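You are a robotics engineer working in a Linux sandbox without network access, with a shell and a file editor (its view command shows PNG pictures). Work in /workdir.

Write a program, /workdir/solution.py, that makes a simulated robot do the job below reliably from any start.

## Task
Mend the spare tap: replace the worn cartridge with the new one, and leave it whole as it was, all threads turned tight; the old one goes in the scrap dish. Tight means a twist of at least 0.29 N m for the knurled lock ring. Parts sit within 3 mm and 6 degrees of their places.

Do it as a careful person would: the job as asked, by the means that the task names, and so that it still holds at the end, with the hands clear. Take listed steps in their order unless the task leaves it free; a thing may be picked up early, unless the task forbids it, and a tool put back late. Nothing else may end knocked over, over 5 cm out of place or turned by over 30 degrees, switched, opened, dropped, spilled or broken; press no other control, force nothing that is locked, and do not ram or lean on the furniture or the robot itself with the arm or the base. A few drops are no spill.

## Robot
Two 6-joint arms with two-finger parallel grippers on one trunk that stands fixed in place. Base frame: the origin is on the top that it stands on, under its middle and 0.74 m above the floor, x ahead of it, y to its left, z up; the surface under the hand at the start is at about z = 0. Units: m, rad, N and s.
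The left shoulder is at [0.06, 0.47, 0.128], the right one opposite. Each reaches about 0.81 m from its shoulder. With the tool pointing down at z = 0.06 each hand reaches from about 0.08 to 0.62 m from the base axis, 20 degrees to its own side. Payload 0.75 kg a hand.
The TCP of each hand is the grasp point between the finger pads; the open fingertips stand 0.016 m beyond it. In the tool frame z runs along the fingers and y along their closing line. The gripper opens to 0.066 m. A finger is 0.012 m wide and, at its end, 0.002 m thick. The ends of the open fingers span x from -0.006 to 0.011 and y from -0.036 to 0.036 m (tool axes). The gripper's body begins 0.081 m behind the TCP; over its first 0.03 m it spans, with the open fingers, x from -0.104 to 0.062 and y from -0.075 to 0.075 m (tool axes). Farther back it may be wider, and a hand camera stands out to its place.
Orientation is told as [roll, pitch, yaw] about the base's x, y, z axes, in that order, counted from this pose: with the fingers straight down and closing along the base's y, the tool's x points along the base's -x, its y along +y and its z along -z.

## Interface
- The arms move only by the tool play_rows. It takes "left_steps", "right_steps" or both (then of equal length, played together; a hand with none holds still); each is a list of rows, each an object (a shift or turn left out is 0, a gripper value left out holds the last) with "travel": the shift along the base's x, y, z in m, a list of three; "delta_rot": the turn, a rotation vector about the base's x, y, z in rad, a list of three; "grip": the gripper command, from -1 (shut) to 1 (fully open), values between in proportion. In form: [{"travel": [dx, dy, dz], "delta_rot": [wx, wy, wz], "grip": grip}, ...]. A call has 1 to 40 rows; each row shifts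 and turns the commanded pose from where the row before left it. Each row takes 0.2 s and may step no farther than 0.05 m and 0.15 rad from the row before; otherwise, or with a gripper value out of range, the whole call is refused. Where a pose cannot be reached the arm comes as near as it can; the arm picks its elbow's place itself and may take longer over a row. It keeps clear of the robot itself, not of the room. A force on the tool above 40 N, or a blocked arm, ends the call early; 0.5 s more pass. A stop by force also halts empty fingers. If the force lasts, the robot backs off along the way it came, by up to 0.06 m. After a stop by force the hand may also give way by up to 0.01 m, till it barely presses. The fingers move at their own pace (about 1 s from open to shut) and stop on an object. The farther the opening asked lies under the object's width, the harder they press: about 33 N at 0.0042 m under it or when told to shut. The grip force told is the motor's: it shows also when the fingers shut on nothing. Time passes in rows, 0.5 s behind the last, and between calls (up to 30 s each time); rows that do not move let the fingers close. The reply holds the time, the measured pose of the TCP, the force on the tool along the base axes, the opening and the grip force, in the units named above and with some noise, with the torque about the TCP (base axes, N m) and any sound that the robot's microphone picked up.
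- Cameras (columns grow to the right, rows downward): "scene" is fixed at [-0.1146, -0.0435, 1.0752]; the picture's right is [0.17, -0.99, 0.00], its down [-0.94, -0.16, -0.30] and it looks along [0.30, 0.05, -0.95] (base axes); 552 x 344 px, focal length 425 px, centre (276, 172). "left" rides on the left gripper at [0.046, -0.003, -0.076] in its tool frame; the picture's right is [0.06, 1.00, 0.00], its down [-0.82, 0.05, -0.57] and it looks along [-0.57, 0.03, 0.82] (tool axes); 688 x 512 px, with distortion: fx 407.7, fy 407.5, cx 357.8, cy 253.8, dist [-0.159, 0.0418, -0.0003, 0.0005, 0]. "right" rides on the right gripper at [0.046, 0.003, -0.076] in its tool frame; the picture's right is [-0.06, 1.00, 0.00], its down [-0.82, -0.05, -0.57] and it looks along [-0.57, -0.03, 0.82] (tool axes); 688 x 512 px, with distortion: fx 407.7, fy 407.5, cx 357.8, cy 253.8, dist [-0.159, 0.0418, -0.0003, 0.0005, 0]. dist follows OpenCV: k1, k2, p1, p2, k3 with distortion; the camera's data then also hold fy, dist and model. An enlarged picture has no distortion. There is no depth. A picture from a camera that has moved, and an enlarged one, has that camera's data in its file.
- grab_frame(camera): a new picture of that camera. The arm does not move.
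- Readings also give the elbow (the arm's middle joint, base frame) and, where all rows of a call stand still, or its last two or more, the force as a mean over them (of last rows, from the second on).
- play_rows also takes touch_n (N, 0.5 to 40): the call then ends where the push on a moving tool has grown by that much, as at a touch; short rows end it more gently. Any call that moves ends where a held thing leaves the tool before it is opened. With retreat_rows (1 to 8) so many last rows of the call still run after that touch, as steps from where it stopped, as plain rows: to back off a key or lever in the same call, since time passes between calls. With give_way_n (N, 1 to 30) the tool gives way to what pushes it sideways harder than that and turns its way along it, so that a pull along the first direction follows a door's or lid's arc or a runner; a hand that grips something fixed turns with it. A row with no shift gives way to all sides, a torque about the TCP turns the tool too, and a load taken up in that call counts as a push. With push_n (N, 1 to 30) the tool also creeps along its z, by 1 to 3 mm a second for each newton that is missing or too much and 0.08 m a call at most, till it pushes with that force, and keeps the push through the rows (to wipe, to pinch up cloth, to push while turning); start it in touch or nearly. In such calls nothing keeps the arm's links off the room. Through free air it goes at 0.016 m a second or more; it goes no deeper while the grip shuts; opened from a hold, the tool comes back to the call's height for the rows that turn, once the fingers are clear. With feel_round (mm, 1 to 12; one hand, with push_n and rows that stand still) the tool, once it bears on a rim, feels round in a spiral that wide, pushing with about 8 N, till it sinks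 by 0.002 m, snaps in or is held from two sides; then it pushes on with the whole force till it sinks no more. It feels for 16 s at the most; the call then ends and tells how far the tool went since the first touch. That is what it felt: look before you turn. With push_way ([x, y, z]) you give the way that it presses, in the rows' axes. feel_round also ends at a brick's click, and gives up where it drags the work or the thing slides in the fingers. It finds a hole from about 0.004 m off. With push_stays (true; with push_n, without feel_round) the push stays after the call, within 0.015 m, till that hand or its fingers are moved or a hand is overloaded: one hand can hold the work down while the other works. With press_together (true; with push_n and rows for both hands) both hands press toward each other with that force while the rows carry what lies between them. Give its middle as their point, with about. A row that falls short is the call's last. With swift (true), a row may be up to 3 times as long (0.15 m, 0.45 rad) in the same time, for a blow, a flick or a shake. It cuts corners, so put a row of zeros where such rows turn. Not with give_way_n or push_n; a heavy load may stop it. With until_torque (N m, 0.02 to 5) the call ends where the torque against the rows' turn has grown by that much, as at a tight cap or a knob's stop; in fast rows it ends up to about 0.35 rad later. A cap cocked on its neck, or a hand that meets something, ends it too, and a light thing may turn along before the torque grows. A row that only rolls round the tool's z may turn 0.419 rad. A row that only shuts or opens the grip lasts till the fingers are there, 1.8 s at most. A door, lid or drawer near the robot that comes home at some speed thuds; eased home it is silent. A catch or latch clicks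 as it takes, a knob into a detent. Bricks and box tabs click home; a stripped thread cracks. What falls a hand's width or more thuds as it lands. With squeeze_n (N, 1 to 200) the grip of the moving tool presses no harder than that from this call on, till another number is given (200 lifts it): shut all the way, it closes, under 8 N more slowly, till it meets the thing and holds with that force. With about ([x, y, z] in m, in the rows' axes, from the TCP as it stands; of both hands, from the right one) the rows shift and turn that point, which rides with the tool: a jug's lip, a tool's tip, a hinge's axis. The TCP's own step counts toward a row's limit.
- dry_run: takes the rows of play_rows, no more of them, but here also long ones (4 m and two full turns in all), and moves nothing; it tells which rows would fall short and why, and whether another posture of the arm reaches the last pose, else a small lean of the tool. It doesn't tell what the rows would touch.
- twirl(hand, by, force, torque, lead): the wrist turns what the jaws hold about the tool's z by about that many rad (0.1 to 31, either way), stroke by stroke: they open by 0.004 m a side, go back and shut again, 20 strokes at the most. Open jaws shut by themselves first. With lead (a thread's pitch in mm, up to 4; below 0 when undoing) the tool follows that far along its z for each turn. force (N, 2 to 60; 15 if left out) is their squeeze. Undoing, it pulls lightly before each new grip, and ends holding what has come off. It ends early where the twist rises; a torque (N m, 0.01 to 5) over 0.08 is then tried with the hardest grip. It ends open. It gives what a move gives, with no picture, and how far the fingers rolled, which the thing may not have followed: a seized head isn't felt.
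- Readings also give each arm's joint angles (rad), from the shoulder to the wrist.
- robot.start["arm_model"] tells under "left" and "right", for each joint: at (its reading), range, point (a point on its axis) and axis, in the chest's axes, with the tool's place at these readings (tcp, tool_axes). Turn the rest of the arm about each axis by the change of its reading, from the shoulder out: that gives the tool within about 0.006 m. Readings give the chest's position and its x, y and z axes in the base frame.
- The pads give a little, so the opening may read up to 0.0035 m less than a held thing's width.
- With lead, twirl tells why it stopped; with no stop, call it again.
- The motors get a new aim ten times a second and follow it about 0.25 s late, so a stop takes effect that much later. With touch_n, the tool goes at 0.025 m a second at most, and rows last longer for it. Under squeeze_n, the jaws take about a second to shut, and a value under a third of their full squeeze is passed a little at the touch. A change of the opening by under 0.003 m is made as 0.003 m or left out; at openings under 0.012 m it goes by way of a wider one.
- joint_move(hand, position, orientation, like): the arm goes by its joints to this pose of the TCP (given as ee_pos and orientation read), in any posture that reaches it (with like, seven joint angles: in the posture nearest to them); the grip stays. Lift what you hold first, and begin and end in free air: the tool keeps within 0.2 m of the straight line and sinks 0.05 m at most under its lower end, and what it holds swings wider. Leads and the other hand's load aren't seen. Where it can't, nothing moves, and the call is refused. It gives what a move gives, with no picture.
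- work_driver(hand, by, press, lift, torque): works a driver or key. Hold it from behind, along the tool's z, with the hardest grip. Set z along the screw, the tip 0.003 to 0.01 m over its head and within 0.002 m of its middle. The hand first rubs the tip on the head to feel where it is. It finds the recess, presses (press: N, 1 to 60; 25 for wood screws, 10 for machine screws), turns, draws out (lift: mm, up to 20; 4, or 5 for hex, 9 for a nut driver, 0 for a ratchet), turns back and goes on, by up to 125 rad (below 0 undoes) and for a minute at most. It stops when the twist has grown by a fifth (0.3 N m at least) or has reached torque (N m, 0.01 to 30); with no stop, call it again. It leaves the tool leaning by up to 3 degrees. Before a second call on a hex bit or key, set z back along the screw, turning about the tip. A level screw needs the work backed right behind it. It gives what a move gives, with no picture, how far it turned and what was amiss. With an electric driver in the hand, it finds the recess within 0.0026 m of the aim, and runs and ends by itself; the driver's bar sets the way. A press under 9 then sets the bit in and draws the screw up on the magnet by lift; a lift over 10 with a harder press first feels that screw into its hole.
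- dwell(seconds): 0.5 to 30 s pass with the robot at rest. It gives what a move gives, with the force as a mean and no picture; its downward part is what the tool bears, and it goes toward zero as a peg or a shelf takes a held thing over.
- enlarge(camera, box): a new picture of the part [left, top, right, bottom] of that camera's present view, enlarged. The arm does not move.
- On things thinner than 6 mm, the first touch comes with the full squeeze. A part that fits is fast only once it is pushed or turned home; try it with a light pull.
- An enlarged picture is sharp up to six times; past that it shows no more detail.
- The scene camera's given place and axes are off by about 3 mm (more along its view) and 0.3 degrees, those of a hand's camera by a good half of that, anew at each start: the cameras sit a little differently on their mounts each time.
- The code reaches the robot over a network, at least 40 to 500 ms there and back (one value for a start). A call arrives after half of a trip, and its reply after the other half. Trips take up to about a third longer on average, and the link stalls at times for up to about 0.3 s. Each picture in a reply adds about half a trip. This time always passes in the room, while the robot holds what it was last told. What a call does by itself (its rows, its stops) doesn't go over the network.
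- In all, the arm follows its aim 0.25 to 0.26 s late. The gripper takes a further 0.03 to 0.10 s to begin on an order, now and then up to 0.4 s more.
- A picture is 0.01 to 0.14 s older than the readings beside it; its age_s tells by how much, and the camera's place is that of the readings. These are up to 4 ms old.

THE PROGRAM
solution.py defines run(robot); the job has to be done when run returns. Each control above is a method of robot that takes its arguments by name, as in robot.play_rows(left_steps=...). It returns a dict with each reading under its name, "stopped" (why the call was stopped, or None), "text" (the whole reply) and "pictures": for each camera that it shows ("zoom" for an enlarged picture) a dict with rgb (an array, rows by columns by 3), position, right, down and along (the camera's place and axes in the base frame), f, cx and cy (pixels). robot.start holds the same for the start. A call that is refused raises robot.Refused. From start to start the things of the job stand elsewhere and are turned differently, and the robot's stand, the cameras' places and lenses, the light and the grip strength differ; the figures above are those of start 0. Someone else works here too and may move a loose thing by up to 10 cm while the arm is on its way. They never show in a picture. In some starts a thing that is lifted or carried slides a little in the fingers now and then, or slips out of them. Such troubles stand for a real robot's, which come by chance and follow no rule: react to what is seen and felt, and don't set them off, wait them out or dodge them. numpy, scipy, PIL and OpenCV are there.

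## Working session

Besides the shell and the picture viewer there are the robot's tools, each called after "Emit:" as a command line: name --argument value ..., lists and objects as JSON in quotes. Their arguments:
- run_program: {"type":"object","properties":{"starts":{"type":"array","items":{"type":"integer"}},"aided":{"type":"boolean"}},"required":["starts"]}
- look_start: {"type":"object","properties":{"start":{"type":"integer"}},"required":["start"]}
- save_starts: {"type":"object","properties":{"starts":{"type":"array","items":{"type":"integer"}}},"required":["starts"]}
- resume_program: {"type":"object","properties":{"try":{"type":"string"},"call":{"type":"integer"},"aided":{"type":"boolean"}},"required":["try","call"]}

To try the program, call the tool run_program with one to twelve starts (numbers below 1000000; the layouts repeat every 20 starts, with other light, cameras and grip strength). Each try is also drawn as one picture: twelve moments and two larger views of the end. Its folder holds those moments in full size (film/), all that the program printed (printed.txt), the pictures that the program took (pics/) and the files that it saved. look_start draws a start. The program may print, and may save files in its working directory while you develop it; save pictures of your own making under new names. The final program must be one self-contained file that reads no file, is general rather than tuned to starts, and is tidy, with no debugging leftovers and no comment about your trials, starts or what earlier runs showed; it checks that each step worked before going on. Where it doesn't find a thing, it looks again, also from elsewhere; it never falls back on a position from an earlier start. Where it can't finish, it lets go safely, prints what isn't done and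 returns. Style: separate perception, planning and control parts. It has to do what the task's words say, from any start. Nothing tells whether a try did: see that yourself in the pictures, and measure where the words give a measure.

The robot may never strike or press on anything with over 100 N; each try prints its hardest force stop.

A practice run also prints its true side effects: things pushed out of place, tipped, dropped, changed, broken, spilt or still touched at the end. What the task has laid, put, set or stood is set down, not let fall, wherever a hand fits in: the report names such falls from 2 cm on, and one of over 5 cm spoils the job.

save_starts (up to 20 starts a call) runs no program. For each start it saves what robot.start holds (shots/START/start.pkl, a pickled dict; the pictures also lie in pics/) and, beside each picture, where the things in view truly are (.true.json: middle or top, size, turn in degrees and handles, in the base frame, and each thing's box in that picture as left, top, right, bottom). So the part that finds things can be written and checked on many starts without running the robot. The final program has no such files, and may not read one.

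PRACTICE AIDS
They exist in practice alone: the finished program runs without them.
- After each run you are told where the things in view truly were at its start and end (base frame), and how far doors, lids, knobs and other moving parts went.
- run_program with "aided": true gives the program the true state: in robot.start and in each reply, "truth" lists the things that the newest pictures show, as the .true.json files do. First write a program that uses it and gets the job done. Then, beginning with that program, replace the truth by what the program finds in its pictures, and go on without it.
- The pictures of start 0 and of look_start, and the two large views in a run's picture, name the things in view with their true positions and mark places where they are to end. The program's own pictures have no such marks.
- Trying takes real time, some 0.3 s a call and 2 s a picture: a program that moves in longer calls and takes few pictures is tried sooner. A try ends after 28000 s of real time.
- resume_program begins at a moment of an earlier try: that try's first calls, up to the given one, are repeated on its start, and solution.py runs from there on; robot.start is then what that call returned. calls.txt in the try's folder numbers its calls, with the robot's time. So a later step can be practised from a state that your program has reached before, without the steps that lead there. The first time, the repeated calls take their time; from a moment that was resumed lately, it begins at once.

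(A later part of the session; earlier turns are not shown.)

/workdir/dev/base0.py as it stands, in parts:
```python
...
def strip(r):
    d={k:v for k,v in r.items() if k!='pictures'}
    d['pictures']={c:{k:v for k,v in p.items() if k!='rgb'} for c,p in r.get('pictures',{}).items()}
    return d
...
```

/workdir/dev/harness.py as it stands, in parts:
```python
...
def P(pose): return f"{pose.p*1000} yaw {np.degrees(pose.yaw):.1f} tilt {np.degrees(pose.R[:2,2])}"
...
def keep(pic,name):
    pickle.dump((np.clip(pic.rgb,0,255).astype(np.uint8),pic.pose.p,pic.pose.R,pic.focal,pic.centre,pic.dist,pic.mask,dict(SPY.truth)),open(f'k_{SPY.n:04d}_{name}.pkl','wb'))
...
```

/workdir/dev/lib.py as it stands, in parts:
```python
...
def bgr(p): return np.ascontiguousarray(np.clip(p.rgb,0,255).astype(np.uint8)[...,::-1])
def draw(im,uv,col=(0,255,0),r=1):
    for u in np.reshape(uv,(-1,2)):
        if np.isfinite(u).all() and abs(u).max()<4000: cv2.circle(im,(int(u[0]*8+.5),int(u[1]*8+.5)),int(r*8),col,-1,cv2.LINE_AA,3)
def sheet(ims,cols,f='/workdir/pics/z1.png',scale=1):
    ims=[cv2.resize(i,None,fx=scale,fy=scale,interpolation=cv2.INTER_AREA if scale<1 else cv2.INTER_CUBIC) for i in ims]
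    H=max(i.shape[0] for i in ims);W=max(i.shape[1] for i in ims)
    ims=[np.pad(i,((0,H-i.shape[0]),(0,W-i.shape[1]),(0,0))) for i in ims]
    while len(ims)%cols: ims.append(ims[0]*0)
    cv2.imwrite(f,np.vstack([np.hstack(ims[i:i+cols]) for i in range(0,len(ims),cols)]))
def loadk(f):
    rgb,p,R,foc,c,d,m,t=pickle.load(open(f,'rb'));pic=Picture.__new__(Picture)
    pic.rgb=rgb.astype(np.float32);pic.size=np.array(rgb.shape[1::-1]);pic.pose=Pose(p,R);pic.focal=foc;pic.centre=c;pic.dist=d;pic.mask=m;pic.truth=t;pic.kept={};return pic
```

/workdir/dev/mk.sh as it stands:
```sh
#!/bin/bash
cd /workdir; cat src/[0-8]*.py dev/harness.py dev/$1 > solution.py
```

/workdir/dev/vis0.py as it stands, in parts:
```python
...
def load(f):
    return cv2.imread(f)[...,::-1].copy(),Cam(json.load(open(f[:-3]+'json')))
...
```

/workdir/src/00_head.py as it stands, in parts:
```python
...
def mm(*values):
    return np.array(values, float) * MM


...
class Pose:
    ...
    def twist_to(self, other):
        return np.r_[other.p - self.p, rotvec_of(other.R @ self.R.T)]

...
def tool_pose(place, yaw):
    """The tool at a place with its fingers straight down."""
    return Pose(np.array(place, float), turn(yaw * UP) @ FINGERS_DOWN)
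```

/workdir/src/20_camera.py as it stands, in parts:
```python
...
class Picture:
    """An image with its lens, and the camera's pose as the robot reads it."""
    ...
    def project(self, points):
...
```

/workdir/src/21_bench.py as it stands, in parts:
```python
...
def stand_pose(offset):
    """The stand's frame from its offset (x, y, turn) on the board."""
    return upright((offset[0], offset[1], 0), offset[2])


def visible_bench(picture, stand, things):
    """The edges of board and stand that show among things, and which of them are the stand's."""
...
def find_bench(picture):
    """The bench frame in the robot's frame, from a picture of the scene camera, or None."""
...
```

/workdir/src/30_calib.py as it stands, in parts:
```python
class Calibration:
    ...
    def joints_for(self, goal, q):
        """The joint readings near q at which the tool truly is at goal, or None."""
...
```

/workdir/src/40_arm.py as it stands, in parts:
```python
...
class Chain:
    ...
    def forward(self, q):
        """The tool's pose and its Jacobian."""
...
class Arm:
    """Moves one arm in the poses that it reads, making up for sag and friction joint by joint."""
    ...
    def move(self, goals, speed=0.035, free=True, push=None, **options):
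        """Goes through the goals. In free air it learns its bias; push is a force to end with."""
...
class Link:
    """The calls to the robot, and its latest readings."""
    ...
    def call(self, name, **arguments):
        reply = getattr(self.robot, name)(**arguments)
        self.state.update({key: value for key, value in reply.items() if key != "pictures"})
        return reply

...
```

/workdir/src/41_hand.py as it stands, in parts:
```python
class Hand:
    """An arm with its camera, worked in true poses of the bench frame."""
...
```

View /workdir/start0/pics/000_scene.png

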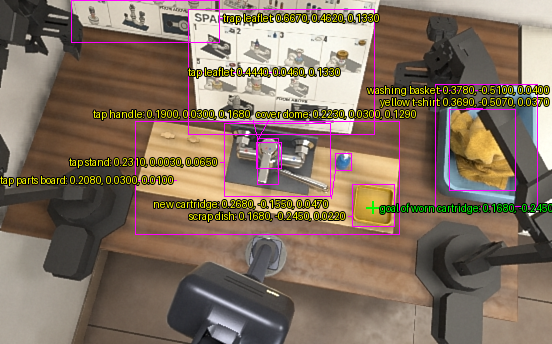

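```bash
cd /workdir; cat > dev/e14.py <<'EOF'
D=np.radians
def main(robot):
    link=Link(robot); a=Arm(link,'left'); b=Arm(link,'right')
    import re
    def dry(arm,goals):
        rows=[];p=arm.aim
        for g_ in goals:
            t=p.twist_to(g_); rows.append({'travel':list(t[:3]),'delta_rot':list(t[3:])}); p=g_
        r=link.call('dry_run',**{arm.side+'_steps':rows}); t=r.get(arm.side+' hand would fall short')
        return t
    for arm,s in ((a,1),(b,-1)):
        link.call('joint_move',hand=arm.side,position=[0.3,0.40*s,0.24],orientation=[0,0,-1.57*s]); arm.aim=tool_pose([0.3,0.40*s,0.24],-1.57*s)
    for arm,s in ((b,-1),(a,1)):
      for z in (0.03,0.2):
        for yaw in (-90,-20,45):
          out=[]
          for y in (0.33,0.28,0.24,0.2,0.15,0.1,0.05,0.02,0,-0.03,-0.08):
            xs=list(range(260,20,-8))
            t=dry(arm,[tool_pose([x/1000,y*s,z],D(yaw*s)) for x in xs])
            if t is None: out.append((y,None)); continue
            rows=[int(v) for v in re.findall(r'\d+',t.split('(')[0])]
            out.append((y,xs[rows[0]-1],len(rows),t.split(': ')[1][:28]))
          print(arm.side,z,yaw,out)
EOF
dev/mk.sh e14.py
```

```text
(no output)
```

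Emit:
run_program --starts '[18]'

```text
start 18: the program ran to its end; ended at 14 s after 134 calls; force stops 0; side effects: none; picture: runs/016_start18/film.png
truly, at the start (base frame, m): new cartridge middle [0.218, -0.205, 0.047], turned -60.0 degrees; cover dome middle [0.173, -0.02, 0.129], turned -90.0 degrees; tap handle middle [0.14, -0.02, 0.168], turned -90.0 degrees; scrap dish inside top [0.118, -0.295, 0.013], turned -90.0 degrees; yellow t-shirt middle [0.319, -0.557, 0.037], its own corners (two of the hem, then the upper outer ends) [[0.323, -0.636, 0.006], [0.315, -0.564, 0.006], [0.417, -0.508, 0.006], [0.242, -0.612, 0.006]], the middle of its top edge [0.342, -0.473, 0.01], 21% lying open; washing basket middle [0.328, -0.56, 0.04], turned 0.0 degrees; scrap dish middle [0.118, -0.295, 0.022], turned -90.0 degrees; trap leaflet middle [0.617, 0.412, 0.133], turned -90.0 degrees; tap stand middle [0.181, -0.047, 0.065], turned -90.0 degrees
truly, at the end (base frame, m): new cartridge middle [0.218, -0.205, 0.047], turned -60.0 degrees; cover dome middle [0.173, -0.02, 0.129], turned -90.0 degrees; tap handle middle [0.14, -0.02, 0.168], turned -90.0 degrees; scrap dish inside top [0.118, -0.295, 0.013], turned -90.0 degrees; yellow t-shirt middle [0.319, -0.557, 0.037], its own corners (two of the hem, then the upper outer ends) [[0.323, -0.636, 0.006], [0.315, -0.564, 0.006], [0.417, -0.508, 0.006], [0.242, -0.612, 0.006]], the middle of its top edge [0.342, -0.473, 0.01], 21% lying open; washing basket middle [0.328, -0.56, 0.04], turned 0.0 degrees; scrap dish middle [0.118, -0.295, 0.022], turned -90.0 degrees; trap leaflet middle [0.617, 0.412, 0.133], turned -90.0 degrees; tap leaflet middle [0.393, 0.039, 0.133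], turned -92.0 degrees; tap stand middle [0.181, -0.047, 0.065], turned -90.0 degrees
```

Emit:
look_start --start 18

```text
t: 0.0
left_ee_pos: [0.3003, 0.4702, 0.3255]
left_orientation: [0.002, 0.009, 0.002]
left_wrist_force: [-0.5, 0.6, 0.4]
left_ft_torque: [0.01, -0.07, -0.01]
left_gripper_width: 0.0659
left_finger_force: 0.0
left_joint angles: [0.002, -0.335, 0.0, 1.585, -0.002, 1.901, 0.0]
left_elbow: [0.0169, 0.47, 0.431]
right_ee_pos: [0.333, -0.3535, 0.3015]
right_orientation: [-0.002, 0.007, 0.002]
right_wrist_force: [0.5, 0.0, 0.7]
right_ft_torque: [0.01, 0.01, -0.01]
right_gripper_width: 0.0659
right_finger_force: 0.0
right_joint angles: [0.403, -0.176, 0.0, 1.52, 0.002, 1.806, 0.401]
right_elbow: [0.0659, -0.468, 0.4338]
chest position: [-0.0001, 0.0001, 0.1278]
chest axes: [[1.0, 0.0004, 0.0], [-0.0004, 1.0, 0.0], [0.0, 0.0, 1.0]]
pictures: runs/017_start18/pics/000_scene.png, runs/017_start18/pics/000_right.png, runs/017_start18/pics/000_left.png
```

```bash
cd /workdir; cat runs/016_start18/notes.txt
```

```text
right 0.03 -90 [(0.33, 84, 8, 'the arm would meet the robot'), (0.28, 100, 10, 'the arm would meet the robot'), (0.24, 108, 11, 'the arm would meet the robot'), (0.2, 116, 12, 'the arm would meet the robot'), (0.15, 132, 14, 'the arm would meet the robot'), (0.1, 140, 15, 'the arm would meet the robot'), (0.05, 148, 16, 'the arm would meet the robot'), (0.02, 156, 17, 'the arm would meet the robot'), (0, 164, 18, 'the arm would meet the robot'), (-0.03, 172, 19, 'the arm would meet the robot'), (-0.08, 180, 20, 'the arm would meet the robot')]
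right 0.03 -20 [(0.33, 148, 16, 'the arm would meet the robot'), (0.28, 100, 10, 'the arm would meet the robot'), (0.24, 108, 11, 'the arm would meet the robot'), (0.2, 116, 12, 'the arm would meet the robot'), (0.15, 124, 13, 'the arm would meet the robot'), (0.1, 140, 15, 'the arm would meet the robot'), (0.05, 148, 16, 'the arm would meet the robot'), (0.02, 156, 17, 'the arm would meet the robot'), (0, 164, 18, 'the arm would meet the robot'), (-0.03, 172, 19, 'the arm would meet the robot'), (-0.08, 180, 20, 'the arm would meet the robot')]
right 0.03 45 [(0.33, 164, 18, 'the arm would meet the robot'), (0.28, 100, 10, 'the arm would meet the robot'), (0.24, 108, 11, 'the arm would meet the robot'), (0.2, 116, 12, 'the arm would meet the robot'), (0.15, 132, 14, 'the arm would meet the robot'), (0.1, 140, 15, 'the arm would meet the robot'), (0.05, 156, 17, 'the arm would meet the robot'), (0.02, 156, 17, 'the arm would meet the robot'), (0, 164, 18, 'the arm would meet the robot'), (-0.03, 172, 19, 'the arm would meet the robot'), (-0.08, 180, 20, 'the arm would meet the robot')]
right 0.2 -90 [(0.33, 84, 8, 'the arm would meet the robot'), (0.28, 100, 10, 'the arm would meet the robot'), (0.24, 108, 11, 'the arm would meet the robot'), (0.2, 116, 12, 'the arm would meet the robot'), (0.15, 132, 14, 'the arm would meet the robot'), (0.1, 140, 15, 'the arm would meet the robot'), (0.05, 148, 16, 'the arm would meet the robot'), (0.02, 156, 17, 'the arm would meet the robot'), (0, 164, 18, 'the arm would meet the robot'), (-0.03, 172, 19, 'the arm would meet the robot'), (-0.08, 260, 30, 'the arm is stretched; short ')]
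right 0.2 -20 [(0.33, 84, 8, 'the arm would meet the robot'), (0.28, 100, 10, 'the arm would meet the robot'), (0.24, 108, 11, 'the arm would meet the robot'), (0.2, 116, 12, 'the arm would meet the robot'), (0.15, 124, 13, 'the arm would meet the robot'), (0.1, 140, 15, 'the arm would meet the robot'), (0.05, 148, 16, 'the arm would meet the robot'), (0.02, 156, 17, 'the arm would meet the robot'), (0, 164, 18, 'the arm would meet the robot'), (-0.03, 172, 19, 'the arm would meet the robot'), (-0.08, 260, 30, 'the arm is stretched; short ')]
right 0.2 45 [(0.33, 84, 8, 'the arm would meet the robot'), (0.28, 100, 10, 'the arm would meet the robot'), (0.24, 108, 11, 'the arm would meet the robot'), (0.2, 116, 12, 'the arm would meet the robot'), (0.15, 132, 14, 'the arm would meet the robot'), (0.1, 140, 15, 'the arm would meet the robot'), (0.05, 156, 17, 'the arm would meet the robot'), (0.02, 156, 17, 'the arm would meet the robot'), (0, 164, 18, 'the arm would meet the robot'), (-0.03, 172, 19, 'the arm would meet the robot'), (-0.08, 260, 30, 'the arm is stretched; short ')]
left 0.03 -90 [(0.33, 84, 8, 'the arm would meet the robot'), (0.28, 100, 10, 'the arm would meet the robot'), (0.24, 108, 11, 'the arm would meet the robot'), (0.2, 116, 12, 'the arm would meet the robot'), (0.15, 132, 14, 'the arm would meet the robot'), (0.1, 140, 15, 'the arm would meet the robot'), (0.05, 156, 17, 'the arm would meet the robot'), (0.02, 156, 17, 'the arm would meet the robot'), (0, 164, 18, 'the arm would meet the robot'), (-0.03, 172, 19, 'the arm would meet the robot'), (-0.08, 180, 20, 'the arm would meet the robot')]
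left 0.03 -20 [(0.33, 148, 16, 'the arm would meet the robot'), (0.28, 100, 10, 'the arm would meet the robot'), (0.24, 108, 11, 'the arm would meet the robot'), (0.2, 116, 12, 'the arm would meet the robot'), (0.15, 124, 13, 'the arm would meet the robot'), (0.1, 140, 15, 'the arm would meet the robot'), (0.05, 148, 16, 'the arm would meet the robot'), (0.02, 156, 17, 'the arm would meet the robot'), (0, 164, 18, 'the arm would meet the robot'), (-0.03, 172, 19, 'the arm would meet the robot'), (-0.08, 180, 20, 'the arm would meet the robot')]
left 0.03 45 [(0.33, 164, 18, 'the arm would meet the robot'), (0.28, 100, 10, 'the arm would meet the robot'), (0.24, 108, 11, 'the arm would meet the robot'), (0.2, 116, 12, 'the arm would meet the robot'), (0.15, 132, 14, 'the arm would meet the robot'), (0.1, 140, 15, 'the arm would meet the robot'), (0.05, 156, 17, 'the arm would meet the robot'), (0.02, 156, 17, 'the arm would meet the robot'), (0, 164, 18, 'the arm would meet the robot'), (-0.03, 172, 19, 'the arm would meet the robot'), (-0.08, 180, 20, 'the arm would meet the robot')]
left 0.2 -90 [(0.33, 84, 8, 'the arm would meet the robot'), (0.28, 100, 10, 'the arm would meet the robot'), (0.24, 108, 11, 'the arm would meet the robot'), (0.2, 116, 12, 'the arm would meet the robot'), (0.15, 132, 14, 'the arm would meet the robot'), (0.1, 140, 15, 'the arm would meet the robot'), (0.05, 148, 16, 'the arm would meet the robot'), (0.02, 156, 17, 'the arm would meet the robot'), (0, 164, 18, 'the arm would meet the robot'), (-0.03, 172, 19, 'the arm would meet the robot'), (-0.08, 260, 30, 'the arm is stretched; short ')]
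left 0.2 -20 [(0.33, 84, 8, 'the arm would meet the robot'), (0.28, 100, 10, 'the arm would meet the robot'), (0.24, 108, 11, 'the arm would meet the robot'), (0.2, 116, 12, 'the arm would meet the robot'), (0.15, 124, 13, 'the arm would meet the robot'), (0.1, 140, 15, 'the arm would meet the robot'), (0.05, 148, 16, 'the arm would meet the robot'), (0.02, 156, 17, 'the arm would meet the robot'), (0, 164, 18, 'the arm would meet the robot'), (-0.03, 172, 19, 'the arm would meet the robot'), (-0.08, 260, 30, 'the arm is stretched; short ')]
left 0.2 45 [(0.33, 84, 8, 'the arm would meet the robot'), (0.28, 100, 10, 'the arm would meet the robot'), (0.24, 108, 11, 'the arm would meet the robot'), (0.2, 116, 12, 'the arm would meet the robot'), (0.15, 132, 14, 'the arm would meet the robot'), (0.1, 140, 15, 'the arm would meet the robot'), (0.05, 156, 17, 'the arm would meet the robot'), (0.02, 156, 17, 'the arm would meet the robot'), (0, 164, 18, 'the arm would meet the robot'), (-0.03, 172, 19, 'the arm would meet the robot'), (-0.08, 260, 30, 'the arm is stretched; short ')]
```

View /workdir/runs/017_start18/pics/000_scene.png

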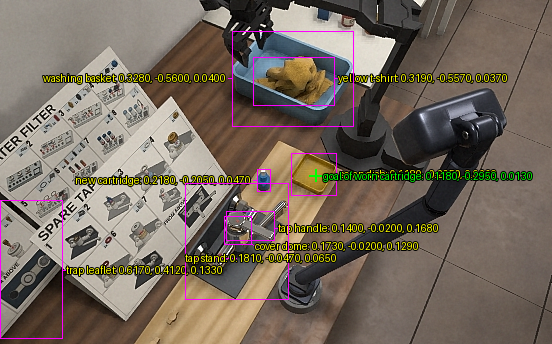

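```bash
cd /workdir; cat > dev/e15.py <<'EOF'
D=np.radians
def T(x,y,z,yaw): return tool_pose(mm(x,y,z),D(yaw))
def look(h,name,obs=[]):
    pre=h.pose; pic=h.look(obs); d=pre.twist_to(h.pose); f=h.calibration.last_fit
    print('  look',name,h.fitted,f.inliers,round(f.share,2),'innov',d[:3]*1000,np.degrees(d[3:])); keep(pic,name); return pic
def main(robot):
    link=Link(robot)
    arms=[Arm(link,'left'),Arm(link,'right')]
    for a,s in zip(arms,(1,-1)):
        link.call('joint_move',hand=a.side,position=[0.24,0.28*s,0.28],orientation=[0,0,-1.0*s])
    bench=find_bench(Picture(robot.start['pictures']['scene'])); print('bench',bench.p,np.degrees(bench.yaw),ORIGIN)
    for side,s in (('left',1),('right',-1)):
        h=Hand(link,side,bench); h.arm.aim=tool_pose([0.24,0.28*s,0.28],-1.0*s)
        h.move(T(30,150*s,230,-90*s)); look(h,side)
        h.move(T(30,60*s,220,-60*s)); look(h,side)
        h.move(T(25,20*s,215,-90*s)); look(h,side)
        q=h.calibration.joints_for(T(0,0,150,-90*s),h.arm.q); rd=h.arm.chain.forward(q)[0]
        print(side,'need q1',np.degrees(q[0]),'read',P(rd),'offsets',np.degrees(h.calibration.state[:6]),h.calibration.state[9:12]*1000)
        rows=[];p=h.arm.aim;qs=np.arange(75,79,0.1)
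        for v in qs:
            q[0]=-s*D(v); g_=h.arm.chain.forward(q)[0]; t=p.twist_to(g_); rows.append({'travel':list(t[:3]),'delta_rot':list(t[3:])}); p=g_
        h.move(T(25,20*s,215,-90*s))
        t=h.arm.aim.twist_to(h.arm.chain.forward(np.r_[-s*D(75),q[1:]])[0]); rows[0]={'travel':list(t[:3]),'delta_rot':list(t[3:])}
        r=link.call('dry_run',**{side+'_steps':rows}); t=r.get(side+' hand would fall short')
        print('   limit',t and qs[int(t.split()[1].strip(','))-1])
        h.move(T(30,280*s,230,-90*s))
EOF
dev/mk.sh e15.py
```

```text
(no output)
```

Emit:
run_program --starts '[11,14,16,18,31,34]' --aided true

```text
start 11: the program ran to its end; ended at 38 s after 20 calls; force stops 0; side effects: none; picture: runs/018_start11/film.png
truly, at the start (base frame, m): new cartridge middle [0.218, -0.205, 0.047], turned -60.0 degrees; cover dome middle [0.173, -0.02, 0.129], turned -90.0 degrees; tap handle middle [0.14, -0.02, 0.168], turned -90.0 degrees; scrap dish inside top [0.118, -0.295, 0.013], turned -90.0 degrees; yellow t-shirt middle [0.319, -0.557, 0.037], its own corners (two of the hem, then the upper outer ends) [[0.323, -0.636, 0.006], [0.315, -0.564, 0.006], [0.417, -0.508, 0.006], [0.242, -0.612, 0.006]], the middle of its top edge [0.342, -0.473, 0.01], 21% lying open; washing basket middle [0.328, -0.56, 0.04], turned 0.0 degrees; scrap dish middle [0.118, -0.295, 0.022], turned -90.0 degrees; trap leaflet middle [0.617, 0.412, 0.133], turned -90.0 degrees; tap leaflet middle [0.391, -0.049, 0.133], turned -85.0 degrees
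truly, at the end (base frame, m): new cartridge middle [0.218, -0.205, 0.047], turned -60.0 degrees; cover dome middle [0.173, -0.02, 0.129], turned -90.0 degrees; tap handle middle [0.14, -0.02, 0.168], turned -90.0 degrees; scrap dish inside top [0.118, -0.295, 0.013], turned -90.0 degrees; scrap dish middle [0.118, -0.295, 0.022], turned -90.0 degrees; tap stand middle [0.181, -0.047, 0.065], turned -90.0 degrees; tap leaflet middle [0.391, -0.049, 0.133], turned -85.0 degrees; yellow t-shirt middle [0.319, -0.557, 0.037], its own corners (two of the hem, then the upper outer ends) [[0.323, -0.636, 0.006], [0.315, -0.564, 0.006], [0.417, -0.508, 0.006], [0.242, -0.612, 0.006]], the middle of its top edge [0.342, -0.473, 0.01], 21% lying open; washing basket middle [0.328, -0.56, 0.04], turned 0.0 degrees; tap parts board middle [0.158, -0.02, 0.01], turned -90.0 degrees

start 14: the program ran to its end; ended at 44 s after 20 calls; force stops 0; side effects: none; picture: runs/018_start14/film.png
truly, at the start (base frame, m): new cartridge middle [0.218, -0.205, 0.047], turned -60.0 degrees; cover dome middle [0.173, -0.02, 0.129], turned -90.0 degrees; tap handle middle [0.14, -0.02, 0.168], turned -90.0 degrees; scrap dish inside top [0.118, -0.295, 0.013], turned -90.0 degrees; yellow t-shirt middle [0.319, -0.557, 0.037], its own corners (two of the hem, then the upper outer ends) [[0.323, -0.636, 0.006], [0.315, -0.564, 0.006], [0.417, -0.508, 0.006], [0.242, -0.612, 0.006]], the middle of its top edge [0.342, -0.473, 0.01], 21% lying open; washing basket middle [0.328, -0.56, 0.04], turned 0.0 degrees; scrap dish middle [0.118, -0.295, 0.022], turned -90.0 degrees; trap leaflet middle [0.617, 0.412, 0.133], turned -90.0 degrees
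truly, at the end (base frame, m): new cartridge middle [0.218, -0.205, 0.047], turned -60.0 degrees; cover dome middle [0.173, -0.02, 0.129], turned -90.0 degrees; tap handle middle [0.14, -0.02, 0.168], turned -90.0 degrees; scrap dish inside top [0.118, -0.295, 0.013], turned -90.0 degrees; scrap dish middle [0.118, -0.295, 0.022], turned -90.0 degrees; tap leaflet middle [0.39, 0.066, 0.133], turned -88.0 degrees; tap stand middle [0.181, -0.047, 0.065], turned -90.0 degrees; yellow t-shirt middle [0.319, -0.557, 0.037], its own corners (two of the hem, then the upper outer ends) [[0.323, -0.636, 0.006], [0.315, -0.564, 0.006], [0.417, -0.508, 0.006], [0.242, -0.612, 0.006]], the middle of its top edge [0.342, -0.473, 0.01], 21% lying open; washing basket middle [0.328, -0.56, 0.04], turned 0.0 degrees; tap parts board middle [0.158, -0.02, 0.01], turned -90.0 degrees

start 16: the program ran to its end; ended at 39 s after 20 calls; force stops 0; side effects: none; picture: runs/018_start16/film.png
truly, at the start (base frame, m): new cartridge middle [0.218, -0.205, 0.047], turned -60.0 degrees; cover dome middle [0.173, -0.02, 0.129], turned -90.0 degrees; tap handle middle [0.14, -0.02, 0.168], turned -90.0 degrees; scrap dish inside top [0.118, -0.295, 0.013], turned -90.0 degrees; yellow t-shirt middle [0.319, -0.557, 0.037], its own corners (two of the hem, then the upper outer ends) [[0.323, -0.636, 0.006], [0.315, -0.564, 0.006], [0.417, -0.508, 0.006], [0.242, -0.612, 0.006]], the middle of its top edge [0.342, -0.473, 0.01], 21% lying open; washing basket middle [0.328, -0.56, 0.04], turned 0.0 degrees; trap leaflet middle [0.617, 0.412, 0.133], turned -90.0 degrees; scrap dish middle [0.118, -0.295, 0.022], turned -90.0 degrees; tap leaflet middle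 [0.387, -0.063, 0.133], turned -92.0 degrees
truly, at the end (base frame, m): new cartridge middle [0.218, -0.205, 0.047], turned -60.0 degrees; cover dome middle [0.173, -0.02, 0.129], turned -90.0 degrees; tap handle middle [0.14, -0.02, 0.168], turned -90.0 degrees; scrap dish inside top [0.118, -0.295, 0.013], turned -90.0 degrees; scrap dish middle [0.118, -0.295, 0.022], turned -90.0 degrees; tap stand middle [0.181, -0.047, 0.065], turned -90.0 degrees; tap leaflet middle [0.387, -0.063, 0.133], turned -92.0 degrees; yellow t-shirt middle [0.319, -0.557, 0.037], its own corners (two of the hem, then the upper outer ends) [[0.323, -0.636, 0.006], [0.315, -0.564, 0.006], [0.417, -0.508, 0.006], [0.242, -0.612, 0.006]], the middle of its top edge [0.342, -0.473, 0.01], 21% lying open; washing basket middle [0.328, -0.56, 0.04], turned 0.0 degrees; tap parts board middle [0.158, -0.02, 0.01], turned -90.0 degrees

start 18: the program ran to its end; ended at 35 s after 20 calls; force stops 0; side effects: none; picture: runs/018_start18/film.png
truly, at the start (base frame, m): new cartridge middle [0.218, -0.205, 0.047], turned -60.0 degrees; cover dome middle [0.173, -0.02, 0.129], turned -90.0 degrees; tap handle middle [0.14, -0.02, 0.168], turned -90.0 degrees; scrap dish inside top [0.118, -0.295, 0.013], turned -90.0 degrees; yellow t-shirt middle [0.319, -0.557, 0.037], its own corners (two of the hem, then the upper outer ends) [[0.323, -0.636, 0.006], [0.315, -0.564, 0.006], [0.417, -0.508, 0.006], [0.242, -0.612, 0.006]], the middle of its top edge [0.342, -0.473, 0.01], 21% lying open; washing basket middle [0.328, -0.56, 0.04], turned 0.0 degrees; scrap dish middle [0.118, -0.295, 0.022], turned -90.0 degrees; trap leaflet middle [0.617, 0.412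, 0.133], turned -90.0 degrees; tap stand middle [0.181, -0.047, 0.065], turned -90.0 degrees
truly, at the end (base frame, m): new cartridge middle [0.218, -0.205, 0.047], turned -60.0 degrees; cover dome middle [0.173, -0.02, 0.129], turned -90.0 degrees; tap handle middle [0.14, -0.02, 0.168], turned -90.0 degrees; scrap dish inside top [0.118, -0.295, 0.013], turned -90.0 degrees; scrap dish middle [0.118, -0.295, 0.022], turned -90.0 degrees; tap leaflet middle [0.393, 0.039, 0.133], turned -92.0 degrees; tap stand middle [0.181, -0.047, 0.065], turned -90.0 degrees; yellow t-shirt middle [0.319, -0.557, 0.037], its own corners (two of the hem, then the upper outer ends) [[0.323, -0.636, 0.006], [0.315, -0.564, 0.006], [0.417, -0.508, 0.006], [0.242, -0.612, 0.006]], the middle of its top edge [0.342, -0.473, 0.01], 21% lying open; washing basket middle [0.328, -0.56, 0.04], turned 0.0 degrees; tap parts board middle [0.158, -0.02, 0.01], turned -90.0 degrees

start 31: the program ran to its end; ended at 35 s after 20 calls; force stops 0; side effects: none; picture: runs/018_start31/film.png
truly, at the start (base frame, m): new cartridge middle [0.218, -0.205, 0.047], turned -60.0 degrees; cover dome middle [0.173, -0.02, 0.129], turned -90.0 degrees; tap handle middle [0.14, -0.02, 0.168], turned -90.0 degrees; scrap dish inside top [0.118, -0.295, 0.013], turned -90.0 degrees; yellow t-shirt middle [0.319, -0.557, 0.037], its own corners (two of the hem, then the upper outer ends) [[0.323, -0.636, 0.006], [0.315, -0.564, 0.006], [0.417, -0.508, 0.006], [0.242, -0.612, 0.006]], the middle of its top edge [0.342, -0.473, 0.01], 21% lying open; scrap dish middle [0.118, -0.295, 0.022], turned -90.0 degrees; washing basket middle [0.328, -0.56, 0.04], turned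 0.0 degrees; tap leaflet middle [0.391, -0.049, 0.133], turned -85.0 degrees; trap leaflet middle [0.617, 0.412, 0.133], turned -90.0 degrees; tap stand middle [0.181, -0.047, 0.065], turned -90.0 degrees
truly, at the end (base frame, m): new cartridge middle [0.218, -0.205, 0.047], turned -60.0 degrees; cover dome middle [0.173, -0.02, 0.129], turned -90.0 degrees; tap handle middle [0.14, -0.02, 0.168], turned -90.0 degrees; scrap dish inside top [0.118, -0.295, 0.013], turned -90.0 degrees; scrap dish middle [0.118, -0.295, 0.022], turned -90.0 degrees; tap stand middle [0.181, -0.047, 0.065], turned -90.0 degrees; tap leaflet middle [0.391, -0.049, 0.133], turned -85.0 degrees; yellow t-shirt middle [0.319, -0.557, 0.037], its own corners (two of the hem, then the upper outer ends) [[0.323, -0.636, 0.006], [0.315, -0.564, 0.006], [0.417, -0.508, 0.006], [0.242, -0.612, 0.006]], the middle of its top edge [0.342, -0.473, 0.01], 21% lying open; washing basket middle [0.328, -0.56, 0.04], turned 0.0 degrees; tap parts board middle [0.158, -0.02, 0.01], turned -90.0 degrees

start 34: the program ran to its end; ended at 35 s after 20 calls; force stops 0; side effects: none; picture: runs/018_start34/film.png
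truly, at the start (base frame, m): new cartridge middle [0.218, -0.205, 0.047], turned -60.0 degrees; cover dome middle [0.173, -0.02, 0.129], turned -90.0 degrees; tap handle middle [0.14, -0.02, 0.168], turned -90.0 degrees; scrap dish inside top [0.118, -0.295, 0.013], turned -90.0 degrees; scrap dish middle [0.118, -0.295, 0.022], turned -90.0 degrees; trap leaflet middle [0.617, 0.412, 0.133], turned -90.0 degrees; yellow t-shirt middle [0.319, -0.557, 0.037], its own corners (two of the hem, then the upper outer ends) [[0.323, -0.636, 0.006], [0.315, -0.564, 0.006], [0.417, -0.508, 0.006], [0.242, -0.612, 0.006]], the middle of its top edge [0.342, -0.473, 0.01], 21% lying open; washing basket middle [0.328, -0.56, 0.04], turned 0.0 degrees; tap stand middle [0.181, -0.047, 0.065], turned -90.0 degrees
truly, at the end (base frame, m): new cartridge middle [0.218, -0.205, 0.047], turned -60.0 degrees; cover dome middle [0.173, -0.02, 0.129], turned -90.0 degrees; tap handle middle [0.14, -0.02, 0.168], turned -90.0 degrees; scrap dish inside top [0.118, -0.295, 0.013], turned -90.0 degrees; scrap dish middle [0.118, -0.295, 0.022], turned -90.0 degrees; tap leaflet middle [0.39, 0.066, 0.133], turned -88.0 degrees; tap stand middle [0.181, -0.047, 0.065], turned -90.0 degrees; yellow t-shirt middle [0.319, -0.557, 0.037], its own corners (two of the hem, then the upper outer ends) [[0.323, -0.636, 0.006], [0.315, -0.564, 0.006], [0.417, -0.508, 0.006], [0.242, -0.612, 0.006]], the middle of its top edge [0.342, -0.473, 0.01], 21% lying open; washing basket middle [0.328, -0.56, 0.04], turned 0.0 degrees; tap parts board middle [0.158, -0.02, 0.01], turned -90.0 degrees
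```

```bash
cd /workdir; for d in runs/018_*; do echo $d; cat $d/notes.txt; done
```

```text
runs/018_start11
bench [ 0.17 -0.01  0.  ] 0.10973002134215318 [0. 0. 0.]
  look left True 176 0.83 innov [-1.97 -1.56 -0.87] [ 0.12 -2.05 -0.76]
  look left True 94 0.72 innov [ 0.06  0.16 -1.61] [-0.06  0.07  0.  ]
  look left True 96 0.72 innov [ 0.86  0.5  -0.96] [-0.03  0.    0.07]
left need q1 75.47208762855624 read [178.29 -12.61 153.27] yaw -89.0 tilt [-2.03  0.06] offsets [ 0.49  0.38 -0.33 -1.8  -0.66 -0.3 ] [-6.32  0.69 -0.66]
   limit 75.0
  look right True 136 0.83 innov [6.51 6.79 0.55] [-1.27 -4.06 -3.28]
  look right True 93 0.76 innov [-2.04 -0.21  0.6 ] [ 0.08 -0.03 -0.05]
  look right True 116 0.81 innov [-0.04  0.69  0.46] [-0.09  0.07 -0.05]
right need q1 74.10163568242054 read [172.2 -22.9 151.3] yaw 93.0 tilt [-4.2   0.74] offsets [ 1.29  0.54 -0.65 -4.17 -0.58  4.43] [-2.77  5.17  0.1 ]
   limit 77.19999999999987
runs/018_start14
bench [ 0.17 -0.02 -0.  ] 0.2569440013631725 [0. 0. 0.]
  look left True 149 0.79 innov [10.02  8.52  1.65] [ 3.54 -1.92  1.14]
  look left True 75 0.59 innov [-2.45  0.21  1.32] [ 0.11  0.14 -0.03]
  look left True 96 0.71 innov [-0.53  0.39 -0.89] [ 0.03 -0.02  0.02]
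left need q1 76.8625249844195 read [164.57 -25.92 148.62] yaw -90.7 tilt [-2.49 -3.22] offsets [ 0.66 -0.06  0.43 -3.17  1.93  1.73] [ 6.24 -1.69  3.54]
   limit 75.0
  look right True 171 0.85 innov [-0.76  1.75 -0.65] [ 0.53  0.11 -0.12]
  look right True 98 0.77 innov [ 0.12  0.02 -0.67] [0.02 0.02 0.  ]
  look right True 118 0.84 innov [-0.08  0.16  0.12] [-0.05 -0.04 -0.04]
right need q1 75.84090180306863 read [174.97 -19.56 151.51] yaw 90.4 tilt [ 0.19 -0.47] offsets [-0.04  0.09  0.06  0.29 -0.56  0.05] [-0.31  0.15 -0.15]
   limit 77.29999999999987
runs/018_start16
bench [ 0.18 -0.03  0.  ] -0.01694554842235243 [0. 0. 0.]
  look left True 174 0.84 innov [ 1.12 -8.56 -0.31] [-0.29 -0.48 -1.86]
  look left True 83 0.67 innov [0.61 0.08 0.33] [ 0.07 -0.01 -0.08]
  look left True 98 0.71 innov [-0.37  0.2  -0.63] [ 0.01 -0.05 -0.06]
left need q1 76.50513006546333 read [175.76 -17.59 151.3 ] yaw -88.1 tilt [-0.42  0.3 ] offsets [ 0.03  0.32 -0.32 -0.29 -0.43 -1.77] [-0.46 -5.48  0.28]
   limit 75.0
  look right True 174 0.86 innov [ 0.03 -8.62  4.18] [ 1.4   3.   -2.08]
  look right True 89 0.7 innov [-2.74  0.4  -0.09] [ 0.23 -0.13  0.04]
  look right True 120 0.83 innov [ 0.44  0.08 -0.46] [-0.05  0.08  0.02]
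right need q1 77.22872797896595 read [174.63 -15.66 145.18] yaw 92.5 tilt [ 3.16 -0.78] offsets [-0.83 -0.43 -0.08  3.03  0.44  1.2 ] [ 5.92 -8.95  1.24]
   limit 77.19999999999987
runs/018_start18
bench [ 0.18 -0.02 -0.  ] -0.33326095790571914 [ 0.17 -0.02  0.  ]
  look left True 148 0.77 innov [10.45  2.49  0.89] [ 0.77 -1.46  1.43]
  look left False 57 0.45 innov [ 0.19 -0.12  0.12] [ 0.    0.   -0.05]
  look left True 102 0.72 innov [-3.76  1.32  0.57] [-0.08  0.02 -0.  ]
left need q1 76.42638438840545 read [172.33 -20.16 149.17] yaw -91.7 tilt [-1.59 -0.47] offsets [ 0.4   0.34 -0.65 -1.68  0.32  1.75] [ 5.95  3.26 -0.06]
   limit 75.0
  look right True 168 0.72 innov [ 9.01 -0.99 -0.15] [-1.94  0.03  0.35]
  look right True 92 0.75 innov [-0.37 -0.75  0.68] [-0.05  0.03  0.1 ]
  look right True 114 0.81 innov [ 0.41  0.34 -0.84] [-0.01  0.    0.06]
right need q1 75.91299222388831 read [170.83 -16.15 151.53] yaw 89.2 tilt [-0.37  1.89] offsets [-0.34  0.56  0.09 -0.82  0.96 -0.64] [5.37 4.34 3.56]
   limit 77.19999999999987
runs/018_start31
bench [ 0.17 -0.02 -0.  ] 0.3554789081436044 [ 0.17 -0.02  0.  ]
  look left True 174 0.84 innov [-2.74 -8.31 -1.06] [-0.03 -2.   -0.78]
  look left True 92 0.74 innov [ 0.66  0.17 -0.26] [ 0.02 -0.04  0.02]
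  look left True 101 0.75 innov [ 1.43  0.38 -0.38] [ 0.08  0.   -0.  ]
left need q1 75.44148997452778 read [178.96 -13.68 153.25] yaw -88.8 tilt [-2.01  0.25] offsets [ 0.37  0.53 -0.55 -1.7  -0.75 -0.44] [-8.01 -4.94 -0.83]
   limit 75.0
  look right True 115 0.65 innov [ 7.85 -0.09  0.96] [-1.39 -4.28 -2.94]
  look right True 81 0.64 innov [-2.46 -0.09 -0.6 ] [-0.06  0.35 -0.02]
  look right True 95 0.67 innov [-0.99  0.4  -0.06] [ 0.02 -0.24 -0.08]
right need q1 74.03331254913152 read [171.87 -22.86 151.42] yaw 92.9 tilt [-4.42  0.8 ] offsets [ 1.75  0.38 -0.39 -4.37 -0.56  4.58] [ 1.11 -1.23  0.54]
   limit 77.19999999999987
runs/018_start34
bench [ 0.17 -0.02 -0.  ] -0.10697951125329971 [ 0.17 -0.02  0.  ]
  look left True 151 0.81 innov [10.42 10.39  1.41] [ 3.47 -2.01  1.05]
  look left False 31 0.24 innov [ 0.14  0.36 -0.06] [ 0.03 -0.02  0.01]
  look left True 107 0.74 innov [-4.31  1.42  1.13] [ 0.03 -0.09  0.01]
left need q1 76.88844186336125 read [164.29 -26.49 148.87] yaw -91.0 tilt [-2.55 -3.08] offsets [ 0.86  0.2  -0.   -3.21  2.02  1.8 ] [6.85 3.09 2.73]
   limit 75.0
  look right True 169 0.84 innov [-2.28  4.04 -0.63] [ 0.33  0.26 -0.66]
  look right True 79 0.65 innov [0.52 0.16 0.24] [-0.02 -0.03  0.04]
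  look right True 114 0.81 innov [ 0.83  0.76 -0.11] [-0.03 -0.05  0.02]
right need q1 75.8457812061046 read [174.99 -19.54 151.39] yaw 90.6 tilt [ 0.35 -0.22] offsets [-0.25  0.16  0.03  0.42 -0.34  0.38] [-2.96  3.78  0.31]
   limit 77.19999999999987
```

```bash
cd /workdir/dev; cat > t3.py <<'EOF'
from lib import *
ims=[]
for r in ('018_start34','018_start18'):
    for f in sorted(glob.glob(f'/workdir/runs/{r}/k_*left.pkl')):
        pic=loadk(f); im=bgr(pic); e,_=visible_bench(pic,stand_pose(np.zeros(3)),[]); draw(im,pic.project(e.points),r=1.5); ims.append(im)
sheet(ims,3,scale=0.8)
EOF
python3 t3.py
```

```text
(no output)
```

View /workdir/pics/z1.png

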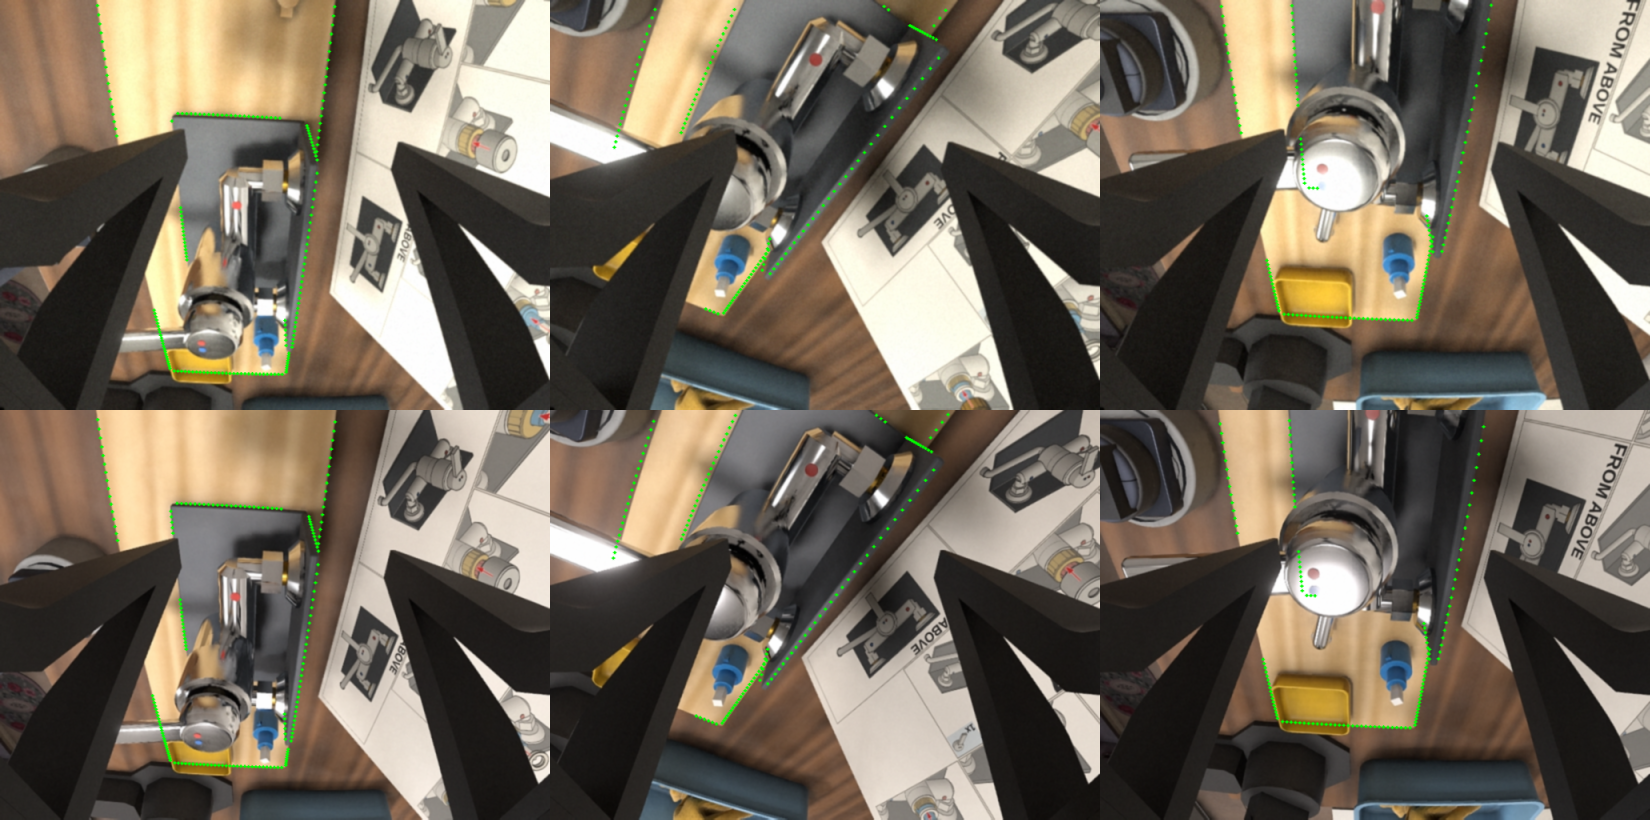

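```bash
cd /workdir; ls runs/018_start34/pics runs/018_start34; cat runs/018_start34/calls.txt | head -30; cat runs/018_start34/pics/004_left.json; python3 - <<'EOF'
import pickle
l=pickle.load(open('/workdir/runs/018_start34/log.pkl','rb'))
print(l[3][3].keys()); print(l[3][3]['pictures']); print(l[2][3].keys()); print(l[3][3]['truth'][:3])
EOF
```

```text
runs/018_start34:
calls.txt
film
film.png
k_0004_left.pkl
k_0006_left.pkl
k_0008_left.pkl
k_0013_right.pkl
k_0015_right.pkl
k_0017_right.pkl
log.pkl
notes.txt
pics
printed.txt
solution.py

runs/018_start34/pics:
000_left.json
000_left.png
000_right.json
000_right.png
000_scene.json
000_scene.png
005_left.json
005_left.png
007_left.json
007_left.png
010_left.json
010_left.png
016_right.json
016_right.png
019_right.json
019_right.png
021_right.json
021_right.png
1 1.7 s joint_move
2 3.0 s joint_move
3 7.0 s play_rows
4 7.0 s grab_frame
5 10.5 s play_rows
6 10.6 s grab_frame
7 13.8 s play_rows
8 13.9 s grab_frame
9 16.3 s play_rows
10 16.4 s dry_run
11 20.0 s play_rows
12 23.0 s play_rows
13 23.1 s grab_frame
14 26.5 s play_rows
15 26.6 s grab_frame
16 30.0 s play_rows
17 30.1 s grab_frame
18 31.7 s play_rows
19 31.8 s dry_run
20 35.4 s play_rows
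dict_keys(['stopped', 'text', 'taken', 'truth', 'pictures'])
{'left': {'position': array([0.2002, 0.1809, 0.3074]), 'right': array([0.9984, 0.0569, 0.0013]), 'down': array([ 0.0457, -0.8154,  0.5771]), 'along': array([ 0.034 , -0.5761, -0.8167]), 'f': 407.7, 'cx': 357.8, 'cy': 253.8, 'fy': 407.5, 'dist': array([-0.159 ,  0.0418, -0.0003,  0.0005,  0.    ]), 'model': 'radial', 'age_s': 0.029}}
dict_keys(['stopped', 'text', 't', 'left_ee_pos', 'left_orientation', 'left_wrist_force', 'left_ft_torque', 'left_gripper_width', 'left_finger_force', 'left_joint angles', 'left_elbow', 'right_ee_pos', 'right_orientation', 'right_wrist_force', 'right_ft_torque', 'right_gripper_width', 'right_finger_force', 'right_joint angles', 'right_elbow', "left joints allow a turn about the tool's z of", 'chest position', 'chest axes', 'truth', 'pictures'])
[{'name': 'new cartridge', 'centre': [0.218, -0.205, 0.047], 'size': [0.041, 0.035, 0.075], 'yaw': -60.0, 'tilt': 0, 'foot_top_z': [0.009, 0.084]}, {'name': 'cover dome', 'centre': [0.173, -0.02, 0.129], 'size': [0.057, 0.057, 0.04], 'yaw': -90.0, 'tilt': 0, 'foot_top_z': [0.109, 0.149]}, {'name': 'tap handle', 'centre': [0.14, -0.02, 0.168], 'size': [0.044, 0.111, 0.031], 'yaw': -90.0, 'tilt': 0, 'foot_top_z': [0.152, 0.184]}]cat: runs/018_start34/pics/004_left.json: No such file or directory
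```

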